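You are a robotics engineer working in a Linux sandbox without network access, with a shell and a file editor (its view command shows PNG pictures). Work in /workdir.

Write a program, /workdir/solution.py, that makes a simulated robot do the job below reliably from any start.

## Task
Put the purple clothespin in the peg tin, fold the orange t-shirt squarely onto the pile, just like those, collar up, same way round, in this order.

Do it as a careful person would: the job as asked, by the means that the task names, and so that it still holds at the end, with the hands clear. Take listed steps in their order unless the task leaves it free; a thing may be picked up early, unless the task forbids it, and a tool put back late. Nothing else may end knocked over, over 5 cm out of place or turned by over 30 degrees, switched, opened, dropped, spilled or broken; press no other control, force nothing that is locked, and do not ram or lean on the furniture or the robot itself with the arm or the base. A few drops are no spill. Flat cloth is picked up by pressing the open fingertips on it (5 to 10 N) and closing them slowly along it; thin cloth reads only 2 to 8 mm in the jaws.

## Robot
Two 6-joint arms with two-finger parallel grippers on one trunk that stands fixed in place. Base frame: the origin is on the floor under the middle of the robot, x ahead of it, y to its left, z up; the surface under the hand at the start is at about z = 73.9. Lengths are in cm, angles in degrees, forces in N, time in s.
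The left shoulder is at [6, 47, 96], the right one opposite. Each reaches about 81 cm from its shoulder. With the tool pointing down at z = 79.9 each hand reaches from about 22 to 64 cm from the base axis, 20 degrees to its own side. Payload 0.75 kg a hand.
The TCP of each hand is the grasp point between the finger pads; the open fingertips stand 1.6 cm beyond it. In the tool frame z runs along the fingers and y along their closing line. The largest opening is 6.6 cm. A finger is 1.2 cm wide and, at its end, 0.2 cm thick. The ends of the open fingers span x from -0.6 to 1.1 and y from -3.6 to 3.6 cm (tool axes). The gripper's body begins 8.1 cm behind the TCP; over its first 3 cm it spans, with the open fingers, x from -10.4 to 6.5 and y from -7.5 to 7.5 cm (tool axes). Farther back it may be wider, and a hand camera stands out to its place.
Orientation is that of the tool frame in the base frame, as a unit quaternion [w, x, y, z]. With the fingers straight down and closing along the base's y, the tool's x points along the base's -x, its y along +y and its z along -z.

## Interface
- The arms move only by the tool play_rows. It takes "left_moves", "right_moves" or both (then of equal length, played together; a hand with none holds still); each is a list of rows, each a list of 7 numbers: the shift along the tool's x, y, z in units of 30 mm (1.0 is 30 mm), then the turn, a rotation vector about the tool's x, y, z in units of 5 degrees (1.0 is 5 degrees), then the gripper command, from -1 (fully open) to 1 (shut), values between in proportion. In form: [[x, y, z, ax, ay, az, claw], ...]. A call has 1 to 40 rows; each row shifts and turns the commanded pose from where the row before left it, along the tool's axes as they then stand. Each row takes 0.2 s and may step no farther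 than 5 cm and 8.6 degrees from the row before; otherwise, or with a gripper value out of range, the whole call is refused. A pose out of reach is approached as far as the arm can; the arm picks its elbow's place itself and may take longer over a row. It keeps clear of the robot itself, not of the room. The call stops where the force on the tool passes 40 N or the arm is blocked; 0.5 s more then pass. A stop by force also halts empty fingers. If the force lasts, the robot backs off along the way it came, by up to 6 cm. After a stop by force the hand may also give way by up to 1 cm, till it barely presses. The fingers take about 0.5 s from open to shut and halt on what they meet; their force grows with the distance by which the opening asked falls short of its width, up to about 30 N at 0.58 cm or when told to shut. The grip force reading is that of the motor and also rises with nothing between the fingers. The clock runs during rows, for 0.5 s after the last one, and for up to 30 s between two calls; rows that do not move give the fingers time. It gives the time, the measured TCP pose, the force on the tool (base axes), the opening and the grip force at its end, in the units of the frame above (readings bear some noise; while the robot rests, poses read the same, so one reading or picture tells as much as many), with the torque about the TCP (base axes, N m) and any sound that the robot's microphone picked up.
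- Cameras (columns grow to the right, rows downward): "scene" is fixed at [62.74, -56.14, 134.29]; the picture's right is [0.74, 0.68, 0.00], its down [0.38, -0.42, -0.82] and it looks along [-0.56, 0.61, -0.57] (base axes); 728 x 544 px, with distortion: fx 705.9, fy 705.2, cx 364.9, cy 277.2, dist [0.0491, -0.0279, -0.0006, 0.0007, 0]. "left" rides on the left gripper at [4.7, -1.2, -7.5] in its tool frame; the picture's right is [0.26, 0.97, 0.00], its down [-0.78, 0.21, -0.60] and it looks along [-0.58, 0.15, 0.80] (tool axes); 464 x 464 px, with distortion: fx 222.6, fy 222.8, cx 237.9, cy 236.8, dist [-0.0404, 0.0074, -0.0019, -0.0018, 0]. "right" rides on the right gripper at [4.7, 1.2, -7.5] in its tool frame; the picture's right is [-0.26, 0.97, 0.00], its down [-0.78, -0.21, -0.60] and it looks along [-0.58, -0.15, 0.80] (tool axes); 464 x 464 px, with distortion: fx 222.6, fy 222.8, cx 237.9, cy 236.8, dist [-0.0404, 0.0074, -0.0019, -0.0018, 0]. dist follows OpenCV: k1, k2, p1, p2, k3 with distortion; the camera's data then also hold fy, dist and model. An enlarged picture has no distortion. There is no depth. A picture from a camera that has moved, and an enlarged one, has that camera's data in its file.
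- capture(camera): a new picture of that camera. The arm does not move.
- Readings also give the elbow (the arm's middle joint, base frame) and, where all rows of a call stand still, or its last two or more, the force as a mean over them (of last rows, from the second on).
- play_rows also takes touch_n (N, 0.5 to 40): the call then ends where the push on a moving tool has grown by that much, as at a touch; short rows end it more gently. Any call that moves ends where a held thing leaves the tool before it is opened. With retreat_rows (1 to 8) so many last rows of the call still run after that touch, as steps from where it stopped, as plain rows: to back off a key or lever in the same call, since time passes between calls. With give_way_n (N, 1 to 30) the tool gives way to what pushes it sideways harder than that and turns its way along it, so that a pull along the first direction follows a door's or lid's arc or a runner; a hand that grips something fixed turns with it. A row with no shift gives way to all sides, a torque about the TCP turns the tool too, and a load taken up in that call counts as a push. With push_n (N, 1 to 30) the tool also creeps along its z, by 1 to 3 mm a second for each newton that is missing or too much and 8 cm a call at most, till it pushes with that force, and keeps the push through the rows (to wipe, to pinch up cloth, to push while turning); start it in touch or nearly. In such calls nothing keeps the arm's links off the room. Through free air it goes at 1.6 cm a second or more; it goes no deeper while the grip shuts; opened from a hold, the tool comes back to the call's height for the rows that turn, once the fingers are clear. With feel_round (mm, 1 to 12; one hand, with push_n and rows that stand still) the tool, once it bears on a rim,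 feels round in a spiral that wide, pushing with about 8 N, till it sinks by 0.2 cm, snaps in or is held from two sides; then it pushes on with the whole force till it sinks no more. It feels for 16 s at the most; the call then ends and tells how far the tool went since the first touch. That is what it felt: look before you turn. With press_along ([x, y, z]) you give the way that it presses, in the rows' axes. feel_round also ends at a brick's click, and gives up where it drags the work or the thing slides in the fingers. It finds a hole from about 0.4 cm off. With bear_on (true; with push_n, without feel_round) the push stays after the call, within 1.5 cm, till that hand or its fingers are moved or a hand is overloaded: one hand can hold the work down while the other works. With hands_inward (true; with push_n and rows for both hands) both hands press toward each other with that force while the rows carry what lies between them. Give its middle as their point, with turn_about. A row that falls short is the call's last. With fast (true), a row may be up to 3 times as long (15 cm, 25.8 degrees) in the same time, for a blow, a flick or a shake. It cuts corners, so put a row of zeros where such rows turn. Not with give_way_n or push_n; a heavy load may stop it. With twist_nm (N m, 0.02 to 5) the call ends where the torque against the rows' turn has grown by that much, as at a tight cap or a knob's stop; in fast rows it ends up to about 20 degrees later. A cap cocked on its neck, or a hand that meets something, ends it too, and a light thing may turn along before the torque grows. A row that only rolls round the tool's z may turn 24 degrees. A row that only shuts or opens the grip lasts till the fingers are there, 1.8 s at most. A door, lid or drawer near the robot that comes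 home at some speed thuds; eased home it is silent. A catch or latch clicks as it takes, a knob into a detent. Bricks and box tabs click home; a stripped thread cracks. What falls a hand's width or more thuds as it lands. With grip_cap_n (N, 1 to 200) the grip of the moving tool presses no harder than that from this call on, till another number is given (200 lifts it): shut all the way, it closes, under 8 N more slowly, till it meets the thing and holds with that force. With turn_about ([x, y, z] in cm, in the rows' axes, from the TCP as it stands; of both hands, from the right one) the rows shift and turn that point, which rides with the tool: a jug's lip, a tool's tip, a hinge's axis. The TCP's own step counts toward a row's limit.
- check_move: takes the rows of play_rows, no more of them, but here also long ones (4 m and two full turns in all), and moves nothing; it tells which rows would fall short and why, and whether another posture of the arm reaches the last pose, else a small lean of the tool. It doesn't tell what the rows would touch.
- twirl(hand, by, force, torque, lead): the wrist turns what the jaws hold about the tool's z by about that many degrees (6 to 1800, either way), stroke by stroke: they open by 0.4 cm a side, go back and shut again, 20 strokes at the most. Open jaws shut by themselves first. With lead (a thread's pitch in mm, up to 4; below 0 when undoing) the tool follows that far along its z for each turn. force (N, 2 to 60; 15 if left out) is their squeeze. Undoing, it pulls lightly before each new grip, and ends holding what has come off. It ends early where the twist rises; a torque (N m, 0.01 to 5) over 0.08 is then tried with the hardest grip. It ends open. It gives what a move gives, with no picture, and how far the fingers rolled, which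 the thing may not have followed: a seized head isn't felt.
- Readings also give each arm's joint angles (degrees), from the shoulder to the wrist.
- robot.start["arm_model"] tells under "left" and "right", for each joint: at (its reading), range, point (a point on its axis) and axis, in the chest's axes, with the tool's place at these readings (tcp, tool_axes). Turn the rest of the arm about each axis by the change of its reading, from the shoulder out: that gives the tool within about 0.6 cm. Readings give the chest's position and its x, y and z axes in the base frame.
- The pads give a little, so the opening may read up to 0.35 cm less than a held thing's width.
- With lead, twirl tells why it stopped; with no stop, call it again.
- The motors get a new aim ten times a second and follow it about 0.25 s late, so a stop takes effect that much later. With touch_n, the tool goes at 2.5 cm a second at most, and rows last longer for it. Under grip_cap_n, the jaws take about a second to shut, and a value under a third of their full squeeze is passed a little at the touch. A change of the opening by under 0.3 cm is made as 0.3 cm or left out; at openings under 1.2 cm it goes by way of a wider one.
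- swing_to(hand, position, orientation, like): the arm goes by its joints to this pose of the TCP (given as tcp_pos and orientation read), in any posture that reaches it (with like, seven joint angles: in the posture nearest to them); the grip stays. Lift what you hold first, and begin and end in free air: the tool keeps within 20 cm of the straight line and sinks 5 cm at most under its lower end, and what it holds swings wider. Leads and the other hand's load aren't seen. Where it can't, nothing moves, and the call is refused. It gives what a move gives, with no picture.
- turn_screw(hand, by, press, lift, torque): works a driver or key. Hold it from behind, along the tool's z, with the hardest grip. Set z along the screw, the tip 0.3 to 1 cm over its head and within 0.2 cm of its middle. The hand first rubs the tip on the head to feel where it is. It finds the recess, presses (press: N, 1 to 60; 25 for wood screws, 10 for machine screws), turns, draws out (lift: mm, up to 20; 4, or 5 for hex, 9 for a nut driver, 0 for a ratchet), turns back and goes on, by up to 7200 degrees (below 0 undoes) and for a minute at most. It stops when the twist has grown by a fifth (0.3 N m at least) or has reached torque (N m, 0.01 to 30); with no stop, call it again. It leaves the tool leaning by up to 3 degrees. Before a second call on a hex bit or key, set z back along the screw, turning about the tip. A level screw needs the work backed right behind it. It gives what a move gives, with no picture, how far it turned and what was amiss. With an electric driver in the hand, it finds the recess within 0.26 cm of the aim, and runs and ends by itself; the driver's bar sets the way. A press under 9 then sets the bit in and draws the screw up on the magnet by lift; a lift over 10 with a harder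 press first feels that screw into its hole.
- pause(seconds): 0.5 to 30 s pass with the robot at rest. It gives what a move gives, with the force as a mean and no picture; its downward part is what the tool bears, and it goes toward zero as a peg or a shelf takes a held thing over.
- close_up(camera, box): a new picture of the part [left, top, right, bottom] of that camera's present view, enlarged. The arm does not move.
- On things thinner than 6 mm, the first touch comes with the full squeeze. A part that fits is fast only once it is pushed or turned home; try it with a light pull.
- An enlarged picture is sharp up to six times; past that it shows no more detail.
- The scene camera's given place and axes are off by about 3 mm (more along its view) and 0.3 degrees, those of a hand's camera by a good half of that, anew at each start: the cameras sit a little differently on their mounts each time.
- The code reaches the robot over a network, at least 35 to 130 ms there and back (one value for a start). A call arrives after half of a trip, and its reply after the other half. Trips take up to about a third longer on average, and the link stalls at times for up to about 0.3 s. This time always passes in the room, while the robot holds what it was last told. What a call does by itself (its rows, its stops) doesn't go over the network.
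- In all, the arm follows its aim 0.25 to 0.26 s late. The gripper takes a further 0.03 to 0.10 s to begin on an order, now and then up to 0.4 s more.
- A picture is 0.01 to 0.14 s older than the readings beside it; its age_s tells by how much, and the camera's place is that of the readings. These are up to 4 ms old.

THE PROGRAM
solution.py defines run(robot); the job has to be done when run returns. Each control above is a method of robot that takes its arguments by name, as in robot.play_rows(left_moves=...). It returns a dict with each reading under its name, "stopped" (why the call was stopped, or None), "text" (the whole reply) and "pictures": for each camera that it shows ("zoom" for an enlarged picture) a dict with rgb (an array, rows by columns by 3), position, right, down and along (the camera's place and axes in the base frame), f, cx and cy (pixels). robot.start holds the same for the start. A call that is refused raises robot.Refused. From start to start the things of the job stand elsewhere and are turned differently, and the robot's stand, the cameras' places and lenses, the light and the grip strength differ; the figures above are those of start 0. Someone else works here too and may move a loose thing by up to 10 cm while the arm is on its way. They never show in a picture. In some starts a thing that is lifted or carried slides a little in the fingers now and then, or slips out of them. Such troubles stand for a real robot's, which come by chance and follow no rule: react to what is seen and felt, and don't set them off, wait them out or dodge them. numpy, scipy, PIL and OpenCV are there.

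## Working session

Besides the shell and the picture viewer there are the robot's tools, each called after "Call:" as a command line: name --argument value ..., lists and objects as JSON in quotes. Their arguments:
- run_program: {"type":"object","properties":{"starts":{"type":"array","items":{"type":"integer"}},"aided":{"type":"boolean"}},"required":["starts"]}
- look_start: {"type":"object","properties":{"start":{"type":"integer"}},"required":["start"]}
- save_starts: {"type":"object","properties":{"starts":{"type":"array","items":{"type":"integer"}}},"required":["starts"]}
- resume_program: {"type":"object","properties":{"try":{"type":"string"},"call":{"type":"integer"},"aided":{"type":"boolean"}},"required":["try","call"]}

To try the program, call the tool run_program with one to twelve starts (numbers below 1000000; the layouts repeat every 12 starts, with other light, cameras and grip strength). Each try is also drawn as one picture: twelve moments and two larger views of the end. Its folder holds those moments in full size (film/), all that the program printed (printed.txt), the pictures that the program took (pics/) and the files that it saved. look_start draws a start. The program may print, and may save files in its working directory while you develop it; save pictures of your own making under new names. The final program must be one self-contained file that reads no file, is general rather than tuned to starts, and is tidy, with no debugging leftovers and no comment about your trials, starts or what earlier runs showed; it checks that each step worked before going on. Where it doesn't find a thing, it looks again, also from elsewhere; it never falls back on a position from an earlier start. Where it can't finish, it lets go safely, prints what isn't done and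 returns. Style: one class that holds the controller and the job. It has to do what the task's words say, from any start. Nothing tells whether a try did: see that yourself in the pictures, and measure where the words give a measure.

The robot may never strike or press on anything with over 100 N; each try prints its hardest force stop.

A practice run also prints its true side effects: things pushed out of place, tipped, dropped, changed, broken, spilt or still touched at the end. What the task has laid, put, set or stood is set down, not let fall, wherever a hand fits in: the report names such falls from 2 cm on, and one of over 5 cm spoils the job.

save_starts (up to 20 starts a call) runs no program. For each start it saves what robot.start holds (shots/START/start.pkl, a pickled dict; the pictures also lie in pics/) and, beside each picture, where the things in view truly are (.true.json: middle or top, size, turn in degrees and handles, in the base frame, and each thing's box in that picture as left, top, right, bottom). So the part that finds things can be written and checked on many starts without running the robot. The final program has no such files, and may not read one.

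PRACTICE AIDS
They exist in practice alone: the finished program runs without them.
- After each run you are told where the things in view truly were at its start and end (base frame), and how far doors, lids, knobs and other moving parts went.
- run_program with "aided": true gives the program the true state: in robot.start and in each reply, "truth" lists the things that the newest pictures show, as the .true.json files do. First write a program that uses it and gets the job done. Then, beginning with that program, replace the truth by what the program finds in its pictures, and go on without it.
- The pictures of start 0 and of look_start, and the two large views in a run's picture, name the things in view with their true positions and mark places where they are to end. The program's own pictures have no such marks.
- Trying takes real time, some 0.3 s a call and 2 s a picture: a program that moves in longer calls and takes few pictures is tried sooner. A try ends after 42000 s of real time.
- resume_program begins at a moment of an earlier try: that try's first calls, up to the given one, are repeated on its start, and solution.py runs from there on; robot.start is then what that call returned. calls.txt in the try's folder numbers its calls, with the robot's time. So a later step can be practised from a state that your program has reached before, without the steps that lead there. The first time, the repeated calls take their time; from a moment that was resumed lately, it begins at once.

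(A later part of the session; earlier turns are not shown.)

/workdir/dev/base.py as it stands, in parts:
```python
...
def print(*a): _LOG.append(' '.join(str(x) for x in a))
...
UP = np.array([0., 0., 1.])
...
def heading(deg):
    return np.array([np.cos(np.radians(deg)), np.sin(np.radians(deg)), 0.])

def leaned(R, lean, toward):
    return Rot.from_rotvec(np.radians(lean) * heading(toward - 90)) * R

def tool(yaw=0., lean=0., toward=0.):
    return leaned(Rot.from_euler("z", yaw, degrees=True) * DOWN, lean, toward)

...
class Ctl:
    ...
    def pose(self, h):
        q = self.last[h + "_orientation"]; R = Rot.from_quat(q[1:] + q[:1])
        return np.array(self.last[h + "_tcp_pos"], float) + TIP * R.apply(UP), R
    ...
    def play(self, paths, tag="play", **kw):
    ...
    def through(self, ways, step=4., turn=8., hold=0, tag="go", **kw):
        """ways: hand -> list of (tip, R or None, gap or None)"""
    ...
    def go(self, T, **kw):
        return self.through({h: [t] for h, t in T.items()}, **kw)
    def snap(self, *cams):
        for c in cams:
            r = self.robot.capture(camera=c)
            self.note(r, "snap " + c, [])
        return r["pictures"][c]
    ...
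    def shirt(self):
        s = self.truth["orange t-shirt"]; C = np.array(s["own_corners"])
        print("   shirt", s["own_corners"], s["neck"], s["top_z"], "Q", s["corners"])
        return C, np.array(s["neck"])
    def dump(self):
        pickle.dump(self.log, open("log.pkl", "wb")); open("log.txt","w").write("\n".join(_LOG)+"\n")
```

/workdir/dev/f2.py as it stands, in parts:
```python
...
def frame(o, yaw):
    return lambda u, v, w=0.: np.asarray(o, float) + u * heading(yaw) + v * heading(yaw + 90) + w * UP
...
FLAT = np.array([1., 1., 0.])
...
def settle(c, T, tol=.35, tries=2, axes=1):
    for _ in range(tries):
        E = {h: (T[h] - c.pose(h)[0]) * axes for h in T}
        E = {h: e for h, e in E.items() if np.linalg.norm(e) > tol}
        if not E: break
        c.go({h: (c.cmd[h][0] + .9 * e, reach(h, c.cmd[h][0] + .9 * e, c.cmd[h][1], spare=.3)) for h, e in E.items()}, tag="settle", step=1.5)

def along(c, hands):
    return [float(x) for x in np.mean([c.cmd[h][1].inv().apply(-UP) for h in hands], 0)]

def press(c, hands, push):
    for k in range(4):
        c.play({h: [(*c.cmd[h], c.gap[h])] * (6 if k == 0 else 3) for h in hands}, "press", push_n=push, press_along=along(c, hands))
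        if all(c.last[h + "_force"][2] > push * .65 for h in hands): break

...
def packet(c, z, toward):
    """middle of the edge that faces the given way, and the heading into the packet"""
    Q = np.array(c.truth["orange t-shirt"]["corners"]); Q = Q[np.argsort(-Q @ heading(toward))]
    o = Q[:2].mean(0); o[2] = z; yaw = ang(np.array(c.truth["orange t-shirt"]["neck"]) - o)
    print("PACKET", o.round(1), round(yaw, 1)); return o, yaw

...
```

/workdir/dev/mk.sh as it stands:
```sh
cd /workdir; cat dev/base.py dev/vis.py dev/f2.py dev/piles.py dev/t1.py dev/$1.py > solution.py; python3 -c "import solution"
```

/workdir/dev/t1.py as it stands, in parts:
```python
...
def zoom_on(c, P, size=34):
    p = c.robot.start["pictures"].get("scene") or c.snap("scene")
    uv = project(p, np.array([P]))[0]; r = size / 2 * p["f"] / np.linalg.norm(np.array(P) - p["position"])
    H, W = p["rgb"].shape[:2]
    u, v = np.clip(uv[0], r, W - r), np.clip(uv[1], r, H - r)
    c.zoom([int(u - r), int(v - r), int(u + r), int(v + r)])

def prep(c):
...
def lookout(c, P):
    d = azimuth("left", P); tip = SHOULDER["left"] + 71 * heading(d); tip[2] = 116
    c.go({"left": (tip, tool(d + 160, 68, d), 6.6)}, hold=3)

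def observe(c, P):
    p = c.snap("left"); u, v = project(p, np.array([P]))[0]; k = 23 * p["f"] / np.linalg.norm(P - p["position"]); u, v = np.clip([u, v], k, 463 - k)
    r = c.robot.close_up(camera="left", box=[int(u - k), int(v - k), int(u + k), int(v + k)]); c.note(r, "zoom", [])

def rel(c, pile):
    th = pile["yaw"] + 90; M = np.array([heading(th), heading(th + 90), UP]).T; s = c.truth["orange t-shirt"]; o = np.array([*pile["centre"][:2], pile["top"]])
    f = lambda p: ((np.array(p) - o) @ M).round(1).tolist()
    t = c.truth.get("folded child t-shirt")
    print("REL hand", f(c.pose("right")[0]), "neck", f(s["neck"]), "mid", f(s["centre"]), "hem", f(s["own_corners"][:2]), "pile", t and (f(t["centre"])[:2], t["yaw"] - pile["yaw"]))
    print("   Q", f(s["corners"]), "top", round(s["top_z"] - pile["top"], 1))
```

```bash
cd /workdir; cat dev/f2.py; cat dev/t1.py; cat dev/x7.py; cat dev/x9.py; cat dev/piles.py
```

```text
SIDE = {"left": 1, "right": -1}
HALF_OUTLINE = [(0, 16.65), (26.5, 16.65), (24.9, 20.3), (34.4, 25.5), (40.8, 14), (43.8, 6.6), (45, 5.3), (43.5, 0)]
OUTLINE = np.array(HALF_OUTLINE + [(u, -v) for u, v in HALF_OUTLINE[-2::-1]])
def strip(w):
    H = [(0, w), (42.6, w), (43.8, 6.6), (45, 5.3), (43.5, 0)]
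    return np.array(H + [(u, -v) for u, v in H[-2::-1]])
def frame(o, yaw):
    return lambda u, v, w=0.: np.asarray(o, float) + u * heading(yaw) + v * heading(yaw + 90) + w * UP
def ang(d): return np.degrees(np.arctan2(d[1], d[0]))
FLAT = np.array([1., 1., 0.])
DBG = []

def redness(im):
    im = np.log(im.astype(np.float32) + 6)
    return im[..., 0] - .7 * im[..., 1] - .3 * im[..., 2]

def locate(p, poly, at, window=3.2, search=3.5, res=.1):
    n = int((window + search) / res); k = int(window / res)
    a, b = np.meshgrid(*[np.arange(-n, n + 1) * res] * 2, indexing="ij")
    im = sample(p, at + np.dstack([a, b, 0 * a]))
    f = cv2.GaussianBlur(redness(im), (0, 0), 1); v = im.max(-1)
    lit = v >= .5 * np.percentile(v, 90)
    lo, hi = np.percentile(f[lit], [8, 92])
    cloth = (f > lo + max(.17, .45 * (hi - lo))) & (v > 45)
    label = np.where(cloth, 1, np.where(cv2.erode((lit | cloth).astype(np.uint8), np.ones((5, 5))), -1, 0)).astype(np.float32)
    disc = np.hypot(a, b)[n - k:n + k + 1, n - k:n + k + 1] <= window
    best = (-9e9,)
    for turn in (0, -5, 5, -10, 10):
        P = Rot.from_euler("z", turn, degrees=True).apply(poly - at)[:, 1::-1] / res + k
        T = cv2.fillPoly(np.zeros(disc.shape, np.uint8), [np.round(P * 16).astype(np.int32)], 1, shift=4)
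        T = ((T * 2. - 1) * disc).astype(np.float32)
        seen = cv2.matchTemplate(abs(label), abs(T), cv2.TM_CCORR)
        S = (cv2.matchTemplate(label, T, cv2.TM_CCORR) - .85 * seen) / disc.sum()
        S -= .003 * (a * a + b * b)[k:-k, k:-k] + .001 * abs(turn)
        i, j = np.unravel_index(S.argmax(), S.shape)
        if S[i, j] > best[0]: best = (S[i, j], np.array([i - n + k, j - n + k, 0]) * res, turn, P + [j, i])
    d = im.copy(); cv2.polylines(d, [np.round(best[3]).astype(np.int32)], True, (0, 255, 255)); cv2.circle(d, (n, n), 2, (0, 0, 255)); DBG.append(d[::-1, ::-1])
    print("   locate", round(float(best[0]), 3), best[1].round(1), best[2])
    return best[1]

def settle(c, T, tol=.35, tries=2, axes=1):
    for _ in range(tries):
        E = {h: (T[h] - c.pose(h)[0]) * axes for h in T}
        E = {h: e for h, e in E.items() if np.linalg.norm(e) > tol}
        if not E: break
        c.go({h: (c.cmd[h][0] + .9 * e, reach(h, c.cmd[h][0] + .9 * e, c.cmd[h][1], spare=.3)) for h, e in E.items()}, tag="settle", step=1.5)

def along(c, hands):
    return [float(x) for x in np.mean([c.cmd[h][1].inv().apply(-UP) for h in hands], 0)]

def press(c, hands, push):
    for k in range(4):
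        c.play({h: [(*c.cmd[h], c.gap[h])] * (6 if k == 0 else 3) for h in hands}, "press", push_n=push, press_along=along(c, hands))
        if all(c.last[h + "_force"][2] > push * .65 for h in hands): break

def grip_pose(h, p, yaw, out, lean=0., tilt=10.):
    """fingers closing across yaw, leaning only about their closing line"""
    way = yaw if np.cos(np.radians(azimuth(h, p) - yaw)) > 0 else yaw + 180
    R = leaned(leaned(tool(yaw), lean, yaw), tilt, out + 180)
    if np.cos(np.radians(azimuth(h, p) - way)) > .55: return reach(h, p, R, toward=way, spare=.8)
    return reach(h, p, R, spare=.6)

def take(c, G, poly, gap=3.2, outside=.7, push=6):
    """G: hand -> (landmark, edge point, outward heading, R); gives each hand's offset"""
    off = {h: np.zeros(3) for h in G}; todo = list(G)
    def tip(h, w):
        _, E, out, R = G[h]; n = heading(out); y = R.apply([0, 1, 0]); y = y * np.sign(y @ n)
        return E + off[h] + n * outside - y * gap / 2 + UP * w
    def way(h, w, g): return tip(h, w), reach(h, tip(h, w), G[h][3], spare=.3), g
    for attempt in range(3):
        c.through({h: [way(h, 6, 6.), way(h, 2.5, 6.)] for h in todo}, hold=1, tag="hover")
        for h in todo: off[h] += locate(c.snap(h), poly + off[h], G[h][0] + off[h])
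        bad = todo
        for k in range(3):
            c.go({h: way(h, 1.3, gap) for h in bad}); settle(c, {h: tip(h, 1.3) for h in bad}, axes=FLAT)
            press(c, bad, push); miss = {}
            for h in bad:
                off[h][2] += c.pose(h)[0][2] - tip(h, 0)[2]
                off[h] += locate(c.snap(h), poly + off[h], G[h][0] + off[h], search=1.5)
                e = c.pose(h)[0] - tip(h, 0); miss[h] = np.round([e @ heading(G[h][2]), e @ heading(G[h][2] + 90)], 2)
            print("MISS", miss, {h: off[h].round(1) for h in bad})
            bad = [h for h in bad if abs(miss[h][0]) > .5 or abs(miss[h][1]) > .8]
            if not bad: break
        c.play({h: [(*c.cmd[h], g) for g in [0, 0]] for h in todo}, "close", push_n=push, press_along=along(c, todo))
        T = {h: c.pose(h)[0] + UP * 1.2 for h in todo}
        c.go({h: (T[h] + UP * 1.2,) for h in todo}, step=1, tag="lift")
        c.snap(*todo)
        print("RES", [(h, c.last[h + "_finger_gap"], c.last[h + "_grasp_force"]) for h in todo])
        todo = [h for h in todo if c.last[h + "_finger_gap"] < .08 or c.last[h + "_grasp_force"] < 3]
        if not todo: break
        for h in todo: G[h] = (*G[h][:3], leaned(G[h][3], 5, G[h][2] + 180))
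        gap += .6
    return off

def park(c):
    c.through({h: [(c.cmd[h][0] + UP * 7, reach(h, c.cmd[h][0] + UP * 7, c.cmd[h][1], spare=.3)), ([33, 45 * s, 99], tool())] for h, s in SIDE.items()}, step=4.5, tag="park")
    c.snap("scene"); return c.shirt()

def slide(c, h, p, d):
    R = reach(h, max((p, p + d), key=lambda q: np.linalg.norm(q - SHOULDER[h])), tool(), spare=2)
    c.through({h: [(p + UP * 6, R, 1.5), (p + UP * 1.5,)]}, tag="hover"); press(c, [h], 3)
    d = d * (1 + .8 / np.linalg.norm(d))
    c.go({h: (c.cmd[h][0] * UP + c.pose(h)[0] * FLAT + d,)}, step=1., tag="slide", push_n=3, press_along=along(c, [h]))
    return park(c)

def release(c, D, gap=1.3):
    def at(h, d):
        p = c.cmd[h][0] + d
        return p, reach(h, p, c.cmd[h][1], spare=.3)
    c.through({h: [(None, None, gap)] * 2 + [at(h, d), at(h, d * 1.15 + UP * 4)] for h, d in D.items()}, step=1.3, tag="release")

def side(c, s, o, yaw, o2, yaw2, half=9.5):
    A, B = ("left", "right") if s > 0 else ("right", "left")
    F, G = frame(o, yaw), frame(o2, yaw2)
    back = lambda p: -np.clip((26.5 - p[0]) * 5, 0, 30)
    pa, pb = F(34.0, 25.3 * s), F(1.6, 16.65 * s)
    off = take(c, {A: (F(34.4, 25.5 * s), pa, yaw + 90 * s, grip_pose(A, pa, yaw, yaw + 90 * s, 15)),
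                   B: (F(0, 16.65 * s), pb, yaw + 90 * s, grip_pose(B, F(1.6, 15.7 * s), yaw, yaw + 90 * s, back(pb)))}, np.array([F(*q) for q in OUTLINE]))
    pts = {A: (34., 23.5, 13.7), B: (1.6, 14.9, 4.7)}
    def at(Fr, y, h, a, k=1.):
        u, v, L = pts[h]
        p = Fr(u, s * (v - L + L * np.cos(np.radians(a))), k * L * np.sin(np.radians(a)) + 1. + .4 * (h == A)) + off[h]
        return p, reach(h, p, leaned(tool(y), 15 if h == A else back(p), y))
    c.through({h: [at(frame(np.array(o) * (1 - t) + np.array(o2) * t, yaw + (yaw2 - yaw) * t), yaw + (yaw2 - yaw) * t, h, 30) for t in np.linspace(0, 1, 6)] for h in pts}, step=2.5, tag="drag")
    settle(c, {h: at(G, yaw2, h, 30)[0] for h in pts}, tries=1)
    c.snap("scene"); c.shirt()
    c.through({h: [at(G, yaw2, h, a, .8) for a in range(60, 181, 15)] for h in pts}, step=2.5, tag="fold", hold=1)
    settle(c, {h: at(G, yaw2, h, 180)[0] for h in pts})
    c.snap(A, B)
    release(c, {h: -s * 3.2 * heading(yaw2 + 90) for h in pts})
    return park(c)

def box(L, w): return np.array([(0, w), (L, w), (L, -w), (0, -w)])
def end_pose(h, yaw, tilt=0.): return leaned(leaned(tool(yaw + 90 * SIDE[h]), 20, yaw - 90 * SIDE[h]), tilt, yaw)
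def take_end(c, o, yaw, gap, outside):
    F = frame(o, yaw)
    return take(c, {h: (F(0, 9.5 * s), F(0, 7 * s), yaw + 180, end_pose(h, yaw, 6)) for h, s in SIDE.items()}, np.array([F(*q) for q in box(22, 9.5)]), gap=gap, outside=outside)
def pair(off, P, yaw, span):
    T = {h: np.asarray(P) + s * span / 2 * heading(yaw + 90) + off[h] for h, s in SIDE.items()}
    return {h: (p, reach(h, p, end_pose(h, yaw), spare=.8)) for h, p in T.items()}
def ways(L): return {h: [w[h] for w in L] for h in L[0]}

def half(c, o, yaw, al=38., lean=32.):
    F = frame(o, yaw); z = o[2]
    def ori(h, y, t, tilt):
        s = SIDE[h]; a = al * (1 - 2 * t)
        return leaned(leaned(tool(y + s * (a + 90)), lean, y + s * (a - 90)), tilt, y + s * a + 180)
    off = take(c, {h: (F(43.6, 6.8 * s), F(43.4, 7.5 * s), yaw + al * s, ori(h, yaw, 0, 8)) for h, s in SIDE.items()}, np.array([F(*q) for q in strip(9.)]), gap=3.6)
    span = np.linalg.norm(c.pose("left")[0] - c.pose("right")[0]); print("SPAN", span)
    off = {h: off[h] * UP for h in HANDS}
    def at(h, u, w, t, tilt=0):
        p = F(u, SIDE[h] * span / 2, w) + off[h]
        return p, reach(h, p, ori(h, yaw, t, tilt), spare=.6)
    c.through({h: [at(h, *q) for q in [(42, 5, 0), (41.5, 12, .2), (40.5, 18, .4), (34, 19, .55), (27, 17, .7, -5), (20, 13, .85, -10), (15, 8, 1, -10)]] for h in HANDS}, step=2.5, tag="over", hold=1)
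    zoom_on(c, F(20, 0, 5), 40); c.snap("scene"); C, N = c.shirt()
    u0 = (C[:2].mean(0) - o) @ heading(yaw); print("hem moved", u0)
    poly = np.array([F(u + u0, v) for u, v in strip(8.3)])
    fix = {h: locate(c.snap(h), poly + off[h], F(u0, s * 8.3) + off[h]) for h, s in SIDE.items()}
    lat = np.mean([f @ heading(yaw + 90) for f in fix.values()])
    for h in HANDS: off[h] += (fix[h] @ heading(yaw)) * heading(yaw) + lat * heading(yaw + 90)
    c.through({h: [at(h, u0 + 3, 5, 1, -15), at(h, u0 + 1.8, 2, 1, -18)] for h in HANDS}, step=2, tag="lay")
    settle(c, {h: at(h, u0 + 1.8, 2, 1)[0] for h in HANDS})
    c.snap(*HANDS)
    release(c, {h: 2.6 * heading(yaw + (190 - al) * s) for h, s in SIDE.items()}, 1.6)
    return park(c)

def packet(c, z, toward):
    """middle of the edge that faces the given way, and the heading into the packet"""
    Q = np.array(c.truth["orange t-shirt"]["corners"]); Q = Q[np.argsort(-Q @ heading(toward))]
    o = Q[:2].mean(0); o[2] = z; yaw = ang(np.array(c.truth["orange t-shirt"]["neck"]) - o)
    print("PACKET", o.round(1), round(yaw, 1)); return o, yaw

def pose_of(c, z, s=0):
    C, N = c.shirt()
    if s == 0: o = (C[0] + C[1]) / 2; yaw = ang(N - o)
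    elif s == 2:
        Q = np.array(c.truth["orange t-shirt"]["corners"]); o = Q[np.argsort(Q[:, 0])][:2].mean(0); yaw = ang(N - o); o = N - 43.5 * heading(yaw)
    else:
        K = C[0] if s > 0 else C[1]
        yaw = ang(N - K) - s * ang([43.5, 16.65]); o = K + s * 16.65 * heading(yaw + 90)
    o[2] = z; print("POSE", o.round(1), round(yaw, 1))
    return o, yaw

def folds(c):
    p = c.robot.start["pictures"]["scene"]
    C, N = c.shirt(); z = C[0, 2] - .15
    o, yaw = pose_of(c, z)
    c.go({"left": ([40, 22, 92], tool()), "right": ([40, -22, 92], tool())})
    s = 1 if o[1] < -3 else -1
    d = np.array([np.clip(o[0], 24, 26), -s * max(9, -s * o[1]), z]) - o
    if np.linalg.norm(d) > 1.5:
        slide(c, "left" if s < 0 else "right", frame(o, yaw)(23.3, 0) + 13 * d / np.linalg.norm(d), d)
        o, yaw = pose_of(c, z)
    side(c, s, o, yaw, [25, 8.5 * s, z], 0)
    o, yaw = pose_of(c, z, s)
    side(c, -s, o, yaw, [24.5, -6 * s, z], 0)
    o, yaw = pose_of(c, z, 2); zoom_on(c, frame(o, yaw)(22, 0), 50)
    F, G = frame(o, yaw), frame([17.8, 0, z], 0)
    A, B = ("left", "right") if o[1] > 0 else ("right", "left")
    shift(c, {A: (F(23.5, 0), G(23.5, 0), 25), B: (F(9, 0), G(9, 0), -15)})
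    o, yaw = pose_of(c, z, 2); zoom_on(c, frame(o, yaw)(22, 0), 50)
    half(c, o, yaw)
    o, yaw = packet(c, z, 0); zoom_on(c, frame(o, yaw)(11, 0), 36)
    c.go({"left": ([30, 6, 98], tool(0, 25, 180), 6.6)}, hold=2); c.snap("left")

def shift(c, M):
    R = {h: reach(h, max((p, q), key=lambda x: np.linalg.norm(x - SHOULDER[h])), tool(0, l, 0), spare=1.5) for h, (p, q, l) in M.items()}
    c.through({h: [(p + UP * 6, R[h], 0), (p + UP * 2.5,)] for h, (p, q, l) in M.items()}, tag="hover")
    settle(c, {h: p for h, (p, q, l) in M.items()}, axes=FLAT, tries=1); press(c, list(M), 3); c.snap(*M)
    D = {h: (q - p) * (1 + .8 / np.linalg.norm(q - p)) for h, (p, q, l) in M.items()}
    c.go({h: (c.cmd[h][0] * UP + c.pose(h)[0] * FLAT + D[h],) for h in M}, step=1., tag="slide", push_n=3, press_along=along(c, list(M)))
    return park(c)

PILES = PILE_TABLE
def zoom_on(c, P, size=34):
    p = c.robot.start["pictures"].get("scene") or c.snap("scene")
    uv = project(p, np.array([P]))[0]; r = size / 2 * p["f"] / np.linalg.norm(np.array(P) - p["position"])
    H, W = p["rgb"].shape[:2]
    u, v = np.clip(uv[0], r, W - r), np.clip(uv[1], r, H - r)
    c.zoom([int(u - r), int(v - r), int(u + r), int(v + r)])

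def prep(c):
    p = c.snap("scene"); c.robot.start["pictures"]["scene"] = p
    k = min(PILES, key=lambda k: np.linalg.norm(np.array(PILES[k]["cam"]) - p["position"]))
    pile = PILES[k]; z = pile["table"]
    C, N = c.shirt()
    Q = np.array(c.truth["orange t-shirt"]["corners"]); Q = Q[np.argsort(Q[:, 0])]
    o = Q[:2].mean(0); o[2] = z; yaw = ang(N - o)
    return pile, o, yaw

def lookout(c, P):
    d = azimuth("left", P); tip = SHOULDER["left"] + 71 * heading(d); tip[2] = 116
    c.go({"left": (tip, tool(d + 160, 68, d), 6.6)}, hold=3)

def observe(c, P):
    p = c.snap("left"); u, v = project(p, np.array([P]))[0]; k = 23 * p["f"] / np.linalg.norm(P - p["position"]); u, v = np.clip([u, v], k, 463 - k)
    r = c.robot.close_up(camera="left", box=[int(u - k), int(v - k), int(u + k), int(v + k)]); c.note(r, "zoom", [])

def rel(c, pile):
    th = pile["yaw"] + 90; M = np.array([heading(th), heading(th + 90), UP]).T; s = c.truth["orange t-shirt"]; o = np.array([*pile["centre"][:2], pile["top"]])
    f = lambda p: ((np.array(p) - o) @ M).round(1).tolist()
    t = c.truth.get("folded child t-shirt")
    print("REL hand", f(c.pose("right")[0]), "neck", f(s["neck"]), "mid", f(s["centre"]), "hem", f(s["own_corners"][:2]), "pile", t and (f(t["centre"])[:2], t["yaw"] - pile["yaw"]))
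    print("   Q", f(s["corners"]), "top", round(s["top_z"] - pile["top"], 1))

def trail(P, H, ell):
    A = []
    for q in H:
        d = (q - P) * FLAT; d /= np.linalg.norm(d); P = q - ell * d; A.append(ang(d))
    return np.degrees(np.unwrap(np.radians(A)))

def tow(c, v, ell, plan, lean=20.):
    h = "right"
    pile, _, _ = prep(c); z = pile["table"]
    o, yaw = packet(c, z, 0); yaw %= 360; F = frame(o, yaw)
    th = pile["yaw"] + 90; G = frame([*pile["centre"][:2], pile["top"]], th)
    ori = lambda y, tilt=0: leaned(leaned(tool(y - 90), lean, y - 90), tilt, y)
    c.go({"left": ([35, 40, 110], tool()), h: ([42, -12, 90], tool(yaw - 90))})
    off = take(c, {h: (F(0, -9.5 if v < -4 else v), F(0, v), yaw + 180, reach(h, F(1, v), ori(yaw, 8), toward=yaw - 90, spare=.6))}, np.array([F(*q) for q in box(22, 9.5)]), gap=4.6, outside=1.4)
    zoom_on(c, F(10, 0)); rel(c, pile)
    al = ang([10, -v]); p = c.pose(h)[0]; P = p + ell * heading(yaw + al)
    H = []; cuts = [0]
    for leg in plan:
        for q in leg:
            q = G(*q); n = int(np.linalg.norm(q - p) / 2) + 1; H += [p + (q - p) * t for t in np.arange(1, n + 1) / n]; p = q
        cuts.append(len(H))
    way = [(p, reach(h, p, ori(a - al + 180))) for p, a in zip(H, trail(P, H, ell))]
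    for i, j in zip(cuts, cuts[1:]):
        c.through({h: way[i:j]}, step=3, tag="tow")
        if i == 0: lookout(c, G(0, 3))
        observe(c, G(1, 4)); rel(c, pile)
    c.snap(h)
    release(c, {h: -2. * heading(th)}, 2.)
    c.go({h: (G(-14, -8, 20), tool(th - 45), 6.6)})
    zoom_on(c, G(0, 0, 0)); c.snap(h); observe(c, G(0, 0)); rel(c, pile)

def arc(u, v, r, a0, a1, w0, w1): return [(u + r * np.cos(np.radians(a)), v + r * np.sin(np.radians(a)), w) for a, w in zip(np.linspace(a0, a1, 4), np.linspace(w0, w1, 4))]
def run(robot):
    c = Ctl(robot)
    try: tow(c, 0, 16, [[(5, 42, -1), (12, 31, 0), (12, 23, 5)], [(10, 11, 6)], [(8, 0, 6)], [(6, -13, 4)], arc(6, 1, 16, -100, -135, 3.5, 3), arc(6, 0, 16, -145, -180, 3, 2), [(-6, 0, 1.5)]])
    finally: c.dump(); pickle.dump(DBG, open("dbg.pkl", "wb"))

def trail(P, H, ell):
    A = []
    for q in H:
        d = (q - P) * FLAT; d /= np.linalg.norm(d); P = q - ell * d; A.append(ang(d))
    return np.degrees(np.unwrap(np.radians(A)))
def arc(u, v, r, a0, a1, w0, w1): return [(u + r * np.cos(np.radians(a)), v + r * np.sin(np.radians(a)), w) for a, w in zip(np.linspace(a0, a1, 4), np.linspace(w0, w1, 4))]

def carry(c, ell, plan):
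    h = "right"; lean = 20.
    pile, _, _ = prep(c); z = pile["table"]
    th = pile["yaw"] + 90; G = frame([*pile["centre"][:2], pile["top"]], th)
    p = c.pose(h)[0]; N = np.array(c.truth["orange t-shirt"]["neck"]); yaw = ang(N - p) % 360
    ori = lambda y, tilt=0: leaned(leaned(tool(y - 90), lean, y - 90), tilt, y)
    P = p + ell * heading(yaw); H = []; cuts = [0]
    for leg in plan:
        for q in leg:
            q = G(*q); n = int(np.linalg.norm(q - p) / 2) + 1; H += [p + (q - p) * t for t in np.arange(1, n + 1) / n]; p = q
        cuts.append(len(H))
    way = [(p, reach(h, p, ori(a + 180))) for p, a in zip(H, trail(P, H, ell))]
    for i, j in zip(cuts, cuts[1:]):
        c.through({h: way[i:j]}, step=3, tag="tow")
        if i == 0: lookout(c, G(0, 3))
        observe(c, G(1, 4)); rel(c, pile)
    c.snap(h)
    release(c, {h: -2. * heading(th)}, 2.)
    c.go({h: (G(-16, -14, 20), tool(th), 6.6)})
    c.snap(h); observe(c, G(0, 0)); rel(c, pile)

def run(robot):
    c = Ctl(robot)
    try: carry(c, 9, [[(3, 40, -1), (7, 31, 1), (6, 22, 6), (4.5, 11, 7.5)], [(4, 2, 8.5)], [(3.5, -8.5, 10)], arc(4, 0, 8.5, -100, -135, 10, 10), arc(4, 0, 8.5, -145, -185, 10, 10), [(-7.5, 0, 5), (-8.5, 0, 2)]])
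    finally: c.dump()

PILE_TABLE = {0: {'cam': [(62.74), (-56.14), (134.29)], 'centre': [48.1, -40.1, 77.0], 'yaw': -72.0, 'top': 78.0, 'table': 73.85}, 1: {'cam': [(64.65), (43.57), (155.26)], 'centre': [50.0, -51.2, 77.0], 'yaw': -111.0, 'top': 78.0, 'table': 73.85}, 2: {'cam': [(77.84), (29.43), (154.75)], 'centre': [55.9, -51.4, 78.1], 'yaw': -122.0, 'top': 79.1, 'table': 74.95}, 5: {'cam': [(73.31), (-23.91), (156.87)], 'centre': [56.6, -28.0, 77.0], 'yaw': -86.0, 'top': 78.0, 'table': 73.95}, 6: {'cam': [(45.41), (51.66), (163.62)], 'centre': [53.0, -40.2, 76.4], 'yaw': -66.0, 'top': 77.4, 'table': 73.35}, 7: {'cam': [(-16.94), (-65.61), (190.66)], 'centre': [48.7, -42.5, 76.2], 'yaw': -93.0, 'top': 77.2, 'table': 73.05}, 8: {'cam': [(55.96), (-64.22), (139.27)], 'centre': [55.1, -36.7, 76.7], 'yaw': -98.0, 'top': 77.8, 'table': 73.65}, 9: {'cam': [(70.28), (-53.81), (144.66)], 'centre': [54.0, -44.1, 77.2], 'yaw': -100.0, 'top': 78.2, 'table': 74.05}, 10: {'cam': [(34.38), (59.99), (140.91)], 'centre': [57.8, -42.6, 77.0], 'yaw': -80.0, 'top': 78.0, 'table': 73.85}, 11: {'cam': [(26.06), (-72.72), (154.28)], 'centre': [54.3, -55.1, 77.1], 'yaw': -87.0, 'top': 78.1, 'table': 74.05}}
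```

View /workdir/start0/pics/000_scene.png

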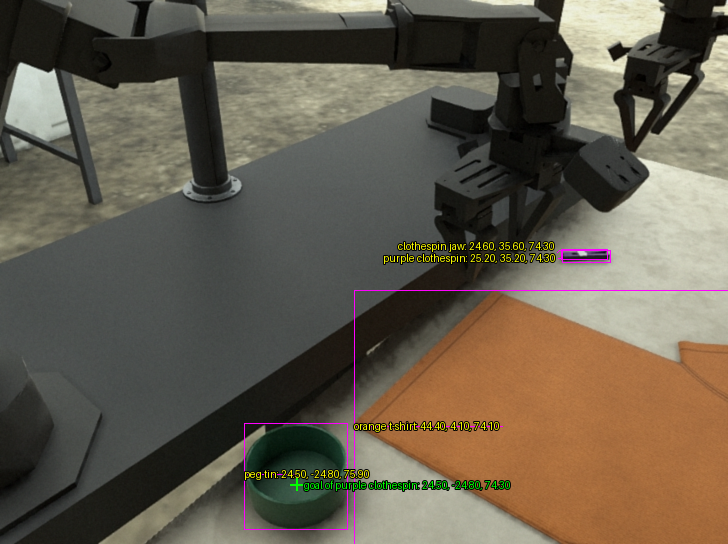

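```bash
cd /workdir; ls runs; ls shots; cat dev/mont.py; cat dev/top.py; cat dev/fake.py; cat shots/7/pics/000_scene.true.json | head -c 3000
```

```text
002_start1
003_start1
004_start1
005_start1
005_start2
006_start10
006_start6
006_start9
007_start1
007_start11
007_start2
007_start3
007_start5
007_start8
008_start1
008_start11
008_start2
009_start1
009_start10
009_start6
009_start7
010_start1
011_start1
012_start1
013_start1
013_start11
013_start2
013_start6
013_start7
014_start0
014_start6
014_start7
015_start1
015_start10
015_start11
015_start6
015_start7
016_start1
016_start10
016_start11
016_start6
016_start7
016_start8
017_start7
018_start7
019_start7
0
1
10
11
2
3
4
5
6
7
8
9
import sys,cv2,numpy as np,glob,os
def mont(files,out='/workdir/pics/a.png',W=1600,H=400):
    rows=[[]];w=0
    for f in files:
        i=cv2.imread(f); i=cv2.resize(i,(int(i.shape[1]*H/i.shape[0]),H),interpolation=cv2.INTER_AREA)
        cv2.putText(i,os.path.basename(f)[:-4],(3,14),0,.5,(0,255,255),1)
        if w+i.shape[1]>W: rows.append([]);w=0
        rows[-1].append(i);w+=i.shape[1]
    R=[np.hstack(r) for r in rows]; W=max(r.shape[1] for r in R)
    cv2.imwrite(out,np.vstack([np.pad(r,((0,0),(0,W-r.shape[1]),(0,0))) for r in R]))
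if __name__=='__main__':
    a=sys.argv[1:];H=400
    if a[0].isdigit(): H=int(a.pop(0))
    mont(a,H=H,W=1610)
import sys; sys.path.insert(0,'/workdir/dev')
from u import *
import glob,os
def logs(run): return pickle.load(open(f'/workdir/runs/{run}/log.pkl','rb'))
def tops(run,which=None,s=6,box=(15,78,-32,32)):
    L=logs(run); out=[]; st=int(run.split('start')[1])
    z=[t for t in truth(st%12) if 'orange' in t['name']][0]['own_corners'][0][2]+.4
    S=[(i+1,r['pictures']['scene']) for i,(tag,r,c) in enumerate(L) if tag=='snap scene']
    for k,(i,p) in enumerate(S):
        if which is None or k in which:
            im=grid(ortho(p,z,*box,s=s),box[1],box[3],s); cv2.putText(im,f'{run} {i}',(100,im.shape[0]-5),0,.5,(0,255,255)); out.append(im)
    return out
def sheet(ims,n=4,name='a'):
    H=max(i.shape[0] for i in ims);W=max(i.shape[1] for i in ims)
    ims=[np.pad(i if i.ndim==3 else np.dstack([i]*3),((0,H-i.shape[0]),(0,W-i.shape[1]),(0,0))) for i in ims]
    ims+= [np.zeros_like(ims[0])]*(-len(ims)%n)
    save(name,np.vstack([np.hstack(ims[i:i+n]) for i in range(0,len(ims),n)]))
if __name__=='__main__':
    w=eval(sys.argv[1]); sheet(sum([tops(r,w) for r in sys.argv[2:]],[]))
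import sys,pickle,numpy as np
sys.path.insert(0,'/workdir'); sys.path.insert(0,'/workdir/dev')
from u import start,truth
from scipy.spatial.transform import Rotation as Rot
class Fake:
    class Refused(Exception): pass
    def __init__(s,n):
        s.start=start(n); s.start['truth']=truth(n); s.r={k:v for k,v in s.start.items() if k!='pictures'}; s.r['stopped']=None; s.r['text']=''
    def play_rows(s,**k):
        s.r=dict(s.r)
        for h in('left','right'):
            if h+'_moves' in k:
                q=s.r[h+'_orientation'];R=Rot.from_quat(q[1:]+q[:1]);p=np.array(s.r[h+'_tcp_pos'])
                assert len(k[h+'_moves'])<=40
                for w in k[h+'_moves']:
                    w=np.array(w); assert np.linalg.norm(w[:3])*3<=5 and np.linalg.norm(w[3:6])*5<=8.6,w
                    p=p+R.apply(w[:3]*3);R=R*Rot.from_rotvec(np.radians(w[3:6]*5))
                q=list(R.as_quat());s.r[h+'_orientation']=q[3:]+q[:3];s.r[h+'_tcp_pos']=list(p);s.r[h+'_finger_gap']=max(.3,3.3*(1-w[6]));s.r[h+'_force']=[0,0,k.get('push_n',0)]
        return s.r
    def pause(s,**k): return s.r
    def capture(s,camera): return dict(text='',pictures={camera:s.start['pictures'][camera]})
    def close_up(s,camera,box): return dict(text='',pictures={'zoom':s.start['pictures'][camera]})
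if __name__=='__main__':
    import os; os.chdir('/tmp'); import solution
    for n in sys.argv[1:]: solution.run(Fake(int(n)))
{"time_s": 0.0, "things": [{"name": "purple clothespin", "centre": [34.4, 32.3, 73.5], "size": [7.2, 0.8, 1.0], "yaw": 114.0, "tilt": 0, "foot_top_z": [73.0, 74.0], "box": [334, 165, 360, 183]}, {"name": "peg tin", "top": [26.0, -37.4, 73.5], "size": [6.8, 6.8], "yaw": 167.0}, {"name": "orange t-shirt", "centre": [43.0, 0.4, 73.3], "corners": [[19.7, -16.0, 73.2], [54.2, -25.0, 73.3], [54.8, 25.5, 73.3], [20.1, 17.3, 73.3]], "top_z": 73.9, "own_corners": [[19.7, -16.0, 73.2], [20.1, 17.3, 73.3], [54.8, 25.5, 73.3], [54.2, -25.0, 73.3]], "lies_open": 1.0, "neck": [63.3, 0.2, 73.2], "box": [326, 159, 589, 372]}, {"name": "peg tin", "centre": [26.0, -37.4, 75.1], "size": [10.4, 10.1, 4.0], "yaw": -103.0, "tilt": 0, "foot_top_z": [73.0, 77.1], "box": [486, 419, 542, 487]}, {"name": "folded child t-shirt", "centre": [48.7, -42.5, 76.2], "size": [18.9, 22.9, 2.1], "yaw": -93.0, "tilt": 0, "foot_top_z": [75.1, 77.2], "box": [557, 350, 714, 484]}, {"name": "folded child t-shirt", "centre": [48.5, -42.4, 74.0], "size": [18.9, 22.9, 2.1], "yaw": -95.0, "tilt": 0, "foot_top_z": [72.8, 75.3], "box": [549, 374, 704, 486]}, {"name": "clothespin jaw", "centre": [35.1, 32.8, 73.5], "moves": "turns", "axis": [0.0, 0.0, -1.0], "pivot": [34.8, 32.5, 73.0], "now": -0.0, "shut_open": [0.0, 14.0], "box": [336, 163, 363, 180]}]}
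```

```bash
cd /workdir; ls runs/016_start7/pics | tail -8; ls runs/019_start7/pics; python3 dev/mont.py 300 $(ls runs/016_start7/pics/*zoom*.png | tail -2) $(ls runs/016_start7/pics/*left*.png | tail -1) $(ls runs/016_start10/pics/*zoom*.png | tail -1) $(ls runs/016_start10/pics/*left*.png | tail -1) runs/019_start7/pics/*zoom*.png runs/019_start7/pics/*right*.png
```

```text
119_right.json
119_right.png
123_scene.json
123_scene.png
124_zoom.json
124_zoom.png
126_left.json
126_left.png
149_right.json
149_right.png
150_scene.json
150_scene.png
154_left.json
154_left.png
155_zoom.json
155_zoom.png
157_left.json
157_left.png
158_zoom.json
158_zoom.png
160_left.json
160_left.png
161_zoom.json
161_zoom.png
163_left.json
163_left.png
164_zoom.json
164_zoom.png
166_left.json
166_left.png
168_zoom.json
168_zoom.png
170_left.json
170_left.png
171_zoom.json
171_zoom.png
172_right.json
172_right.png
175_right.json
175_right.png
176_left.json
176_left.png
177_zoom.json
177_zoom.png
```

View /workdir/pics/a.png

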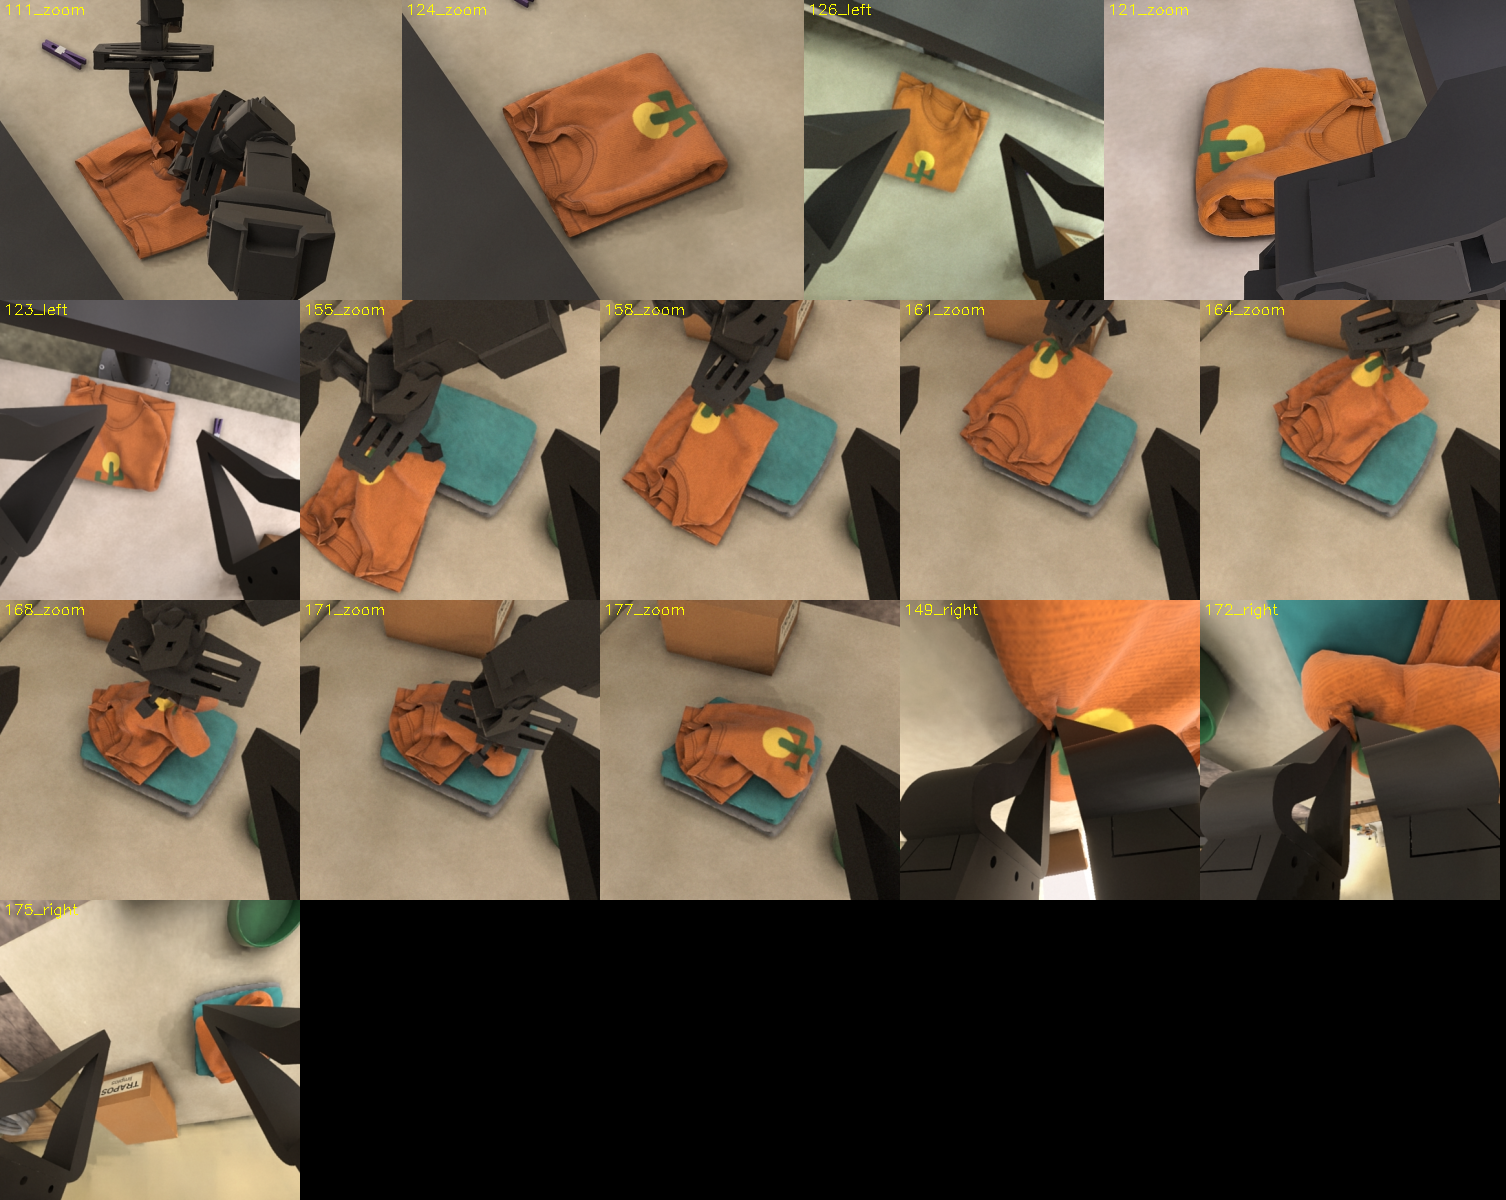

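```bash
cd /workdir; cat > dev/x10.py <<'EOF'

def scoop(c, h, E, inward, poly, lean=40., gap=5.5, depth=3.):
    n = heading(inward); R = leaned(tool(inward - 90), lean, inward)
    y = R.apply([0, 1, 0]); y = y * np.sign(y[2])
    low = lambda d, w, g: (E + n * d + UP * w + y * g / 2, R, g)
    c.through({h: [low(-2, 7, gap), low(-2, 2, gap)]}, hold=1)
    settle(c, {h: low(-2, 2, gap)[0]}, axes=FLAT)
    press(c, [h], 3); c.snap(h)
    c.go({h: (c.cmd[h][0] + n * (depth + 2.5),)}, step=.8, tag="scoop", push_n=3, press_along=along(c, [h])); c.snap(h); c.shirt()
    p = c.cmd[h][0]
    c.play({h: [(p - y * (gap - g) / 2, R, g) for g in list(np.linspace(gap, 1.5, 6)[1:]) + [0, 0]]}, "close"); c.snap(h)
    c.go({h: (c.pose(h)[0] + UP * 6 - n * 2,)}, step=1.5); c.snap(h); c.shirt()
    print("RES", c.last[h + "_finger_gap"], c.last[h + "_grasp_force"])

def run(robot):
    c = Ctl(robot)
    try:
        pile, _, _ = prep(c); z = pile["table"]
        o, yaw = packet(c, z, 0); yaw %= 360; F = frame(o, yaw)
        c.go({"left": ([35, 40, 110], tool()), "right": ([36, -20, 90], tool())})
        scoop(c, "right", F(10, 9.5), yaw - 90, None)
        zoom_on(c, F(10, 0))
    finally: c.dump()
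EOF
sh dev/mk.sh x10; python3 dev/fake.py 7; tail -5 runs/016_start7/calls.txt; grep -E "PACKET|shirt" runs/016_start7/log.txt | tail -2
```

```text
104 129.6 s play_rows
105 129.6 s capture
106 129.7 s close_up
107 132.6 s play_rows
108 132.7 s capture
   shirt [[22.9, 1.1, 74.0], [24.9, 10.4, 74.6], [34.9, 4.2, 73.5], [33.9, 8.2, 74.4]] [24.2, 5.5, 73.7] 77.0 Q [[42.5, -6.0, 75.1], [45.0, 12.6, 74.3], [24.3, 15.2, 74.4], [22.0, -4.5, 74.0]]
PACKET [43.8  3.3 73. ] 173.6
```

Call:
resume_program --try "016_start7" --call 106 --aided true

```text
start 7: the program ran to its end; ended at 145 s after 15 calls; force stops 0; side effects: yard tee is still touched; picture: runs/020_start7/film.png
truly, at the start (base frame, cm): purple clothespin middle [34.4, 32.3, 73.5], turned 114.0 degrees; peg tin top [26.0, -37.4, 73.5], turned 167.0 degrees; orange t-shirt middle [43.0, 0.4, 73.3], its own corners (two of the hem, then the upper outer ends) [[19.7, -16.0, 73.2], [20.1, 17.3, 73.3], [54.8, 25.5, 73.3], [54.2, -25.0, 73.3]], the middle of its top edge [63.3, 0.2, 73.2], 100% lying open; peg tin middle [26.0, -37.4, 75.1], turned -103.0 degrees; folded child t-shirt middle [48.7, -42.5, 76.2], turned -93.0 degrees; folded child t-shirt middle [48.5, -42.4, 74.0], turned -95.0 degrees; clothespin jaw middle [35.1, 32.8, 73.5], turned to -0.0 degrees (shut 0.0, open 14.0)
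truly, at the end (base frame, cm): purple clothespin middle [34.4, 32.3, 73.5], turned 114.0 degrees; peg tin top [26.0, -37.4, 73.5], turned 167.0 degrees; orange t-shirt middle [34.1, 1.1, 76.0], its own corners (two of the hem, then the upper outer ends) [[24.2, -3.4, 75.2], [24.6, 5.9, 74.4], [34.4, 0.8, 74.8], [32.9, 4.3, 74.6]], the middle of its top edge [24.4, 0.9, 74.9], 24% lying open; peg tin middle [26.0, -37.4, 75.1], turned -103.0 degrees; clothespin jaw middle [35.1, 32.8, 73.5], turned to -0.0 degrees (shut 0.0, open 14.0); folded child t-shirt middle [48.5, -42.4, 74.0], turned -95.0 degrees; folded child t-shirt middle [48.7, -42.5, 76.2], turned -93.0 degrees
truly, parts that move: clothespin jaw turns from 0 (shut) to 14 (open) degrees: -0 at the start, -0 to -0 on the way, -0 at the end
```

```bash
cd /workdir; cut -c1-170 runs/020_start7/log.txt | tail -24; python3 dev/mont.py 320 runs/020_start7/pics/*right*.png runs/020_start7/pics/*zoom*.png
```

```text
3 go t=134.1 w=3 
    r p=[33.73 -5.29 77.12] d=[ 0.97 -0.38  0.3 ] dr=[-0.3 -1.3  0.1] lean=40 F=[-0.2, -0.1, 0.6] gap=5.5 g=0.0
4 settle t=134.8 w=3 
    r p=[33.26 -4.95 77.06] d=[ 1.37 -0.37  0.24] dr=[-0.1 -1.5 -0.2] lean=40 F=[1.6, 0.9, 0.8] gap=5.5 g=0.1
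5 settle t=135.6 w=4 
    r p=[32.77 -5.01 76.82] d=[ 1.33 -0.46  0.  ] dr=[-0.4 -1.3 -0.3] lean=40 F=[0.2, 0.8, -0.1] gap=5.5 g=0.1
6 press t=137.4 w=5 
    r p=[32.75 -5.09 75.68] d=[ 1.31 -0.54 -1.14] dr=[-0.4 -1.6 -0.3] lean=40 F=[0.4, -0.1, 1.7] gap=5.5 g=0.1
7 press t=138.5 w=6 
    r p=[32.8  -5.04 75.47] d=[ 1.36 -0.49 -0.21] dr=[-0.  -1.7 -0.3] lean=40 F=[-1.7, -5.1, 8.8] gap=5.5 g=0.0
8 snap right t=None w=6 
9 scoop t=140.6 w=14 
    r p=[33.21  0.07 75.52] d=[ 1.15 -0.85  0.05] dr=[-0.6 -1.4 -0.1] lean=40 F=[-1.2, -2.3, 2.9] gap=5.5 g=0.1
10 snap right t=None w=15 
   shirt [[23.1, 1.3, 74.0], [24.9, 10.6, 74.7], [34.9, 4.5, 73.5], [34.0, 8.4, 74.4]] [24.3, 5.8, 73.7] 77.4 Q [[42.1, -5.9, 74.8], [45.0, 12.7, 74.1], [24.4, 15.3, 74.4
11 close t=143.1 w=35 
    r p=[32.87 -0.9  74.53] d=[1.05 0.28 0.78] dr=[ 0.6 -2.1  0.1] lean=41 F=[1.0, 2.9, 5.9] gap=0.84 g=31.4
12 snap right t=None w=36 
13 go t=144.9 w=54 
    r p=[33.11 -3.28 79.59] d=[ 0.46 -0.39 -0.94] dr=[-1.4 -1.   0.5] lean=39 F=[1.2, 1.7, -2.5] gap=0.82 g=30.5
14 snap right t=None w=55 
   shirt [[24.2, -3.4, 75.2], [24.6, 6.0, 74.4], [34.4, 0.8, 74.8], [32.9, 4.3, 74.6]] [24.4, 0.9, 74.9] 83.1 Q [[40.1, -9.1, 77.4], [44.5, 8.9, 74.6], [23.5, 10.8, 74.4]
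RES 0.82 30.5
15 zoom t=None w=56 
```

View /workdir/pics/a.png

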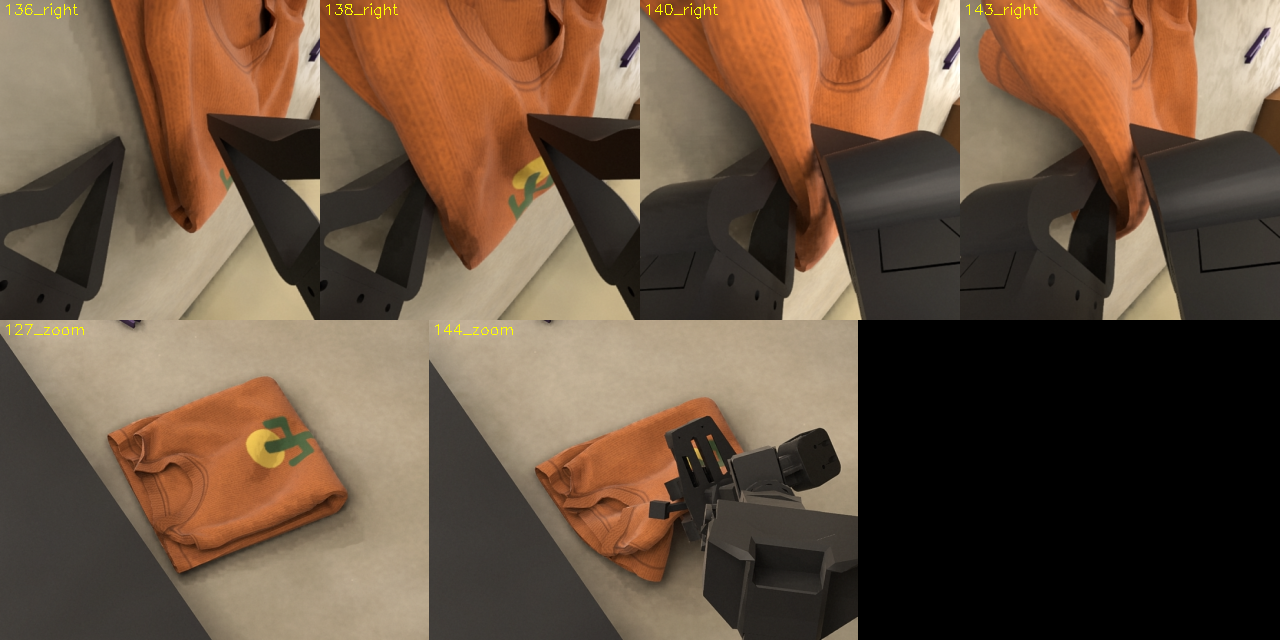

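```bash
cd /workdir; tail -3 runs/020_start7/calls.txt; cat > dev/x11.py <<'EOF'

def run(robot):
    c = Ctl(robot); h = "right"
    try:
        pile, _, _ = prep(c); z = pile["table"]
        th = pile["yaw"] + 90; G = frame([*pile["centre"][:2], pile["top"]], th)
        ori = lambda y, l=40: leaned(tool(y), l, y + 90)
        legs = [[(G(-11, 36, -1.5), ori(th + 20)), (G(-3, 28, -1.5), ori(th + 30)), (G(1, 20, 0), ori(th + 15)), (G(1.5, 15, 6), ori(th + 5))],
                [(G(1, 12, 10), ori(th, 50)), (G(.5, 7, 10), ori(th, 55))], [(G(.5, 1, 7), ori(th, 55))], [(G(.5, -4, 4), ori(th, 50)), (G(.5, -6, 1), ori(th, 42))]]
        for i, leg in enumerate(legs):
            c.through({h: leg}, step=2.5, tag="tow")
            if i == 0: lookout(c, G(0, 3))
            observe(c, G(1, 6)); c.snap(h); rel(c, pile)
        R = c.cmd[h][1]; y = R.apply([0, 1, 0]); y = y * np.sign(y[2]); p = c.cmd[h][0]
        c.through({h: [(p + y * 1., R, 3.), (p + y * 1. - 6 * heading(th + 90), R, 3.), (p + UP * 8 - 7 * heading(th + 90), R, 3.)]}, step=1.2)
        c.go({h: (G(-16, -14, 20), tool(th), 6.6)})
        observe(c, G(0, 0)); rel(c, pile); zoom_on(c, G(0, 0))
    finally: c.dump()
EOF
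sh dev/mk.sh x11; python3 dev/fake.py 7
```

```text
119 144.9 s play_rows
120 145.0 s capture
121 145.0 s close_up
```

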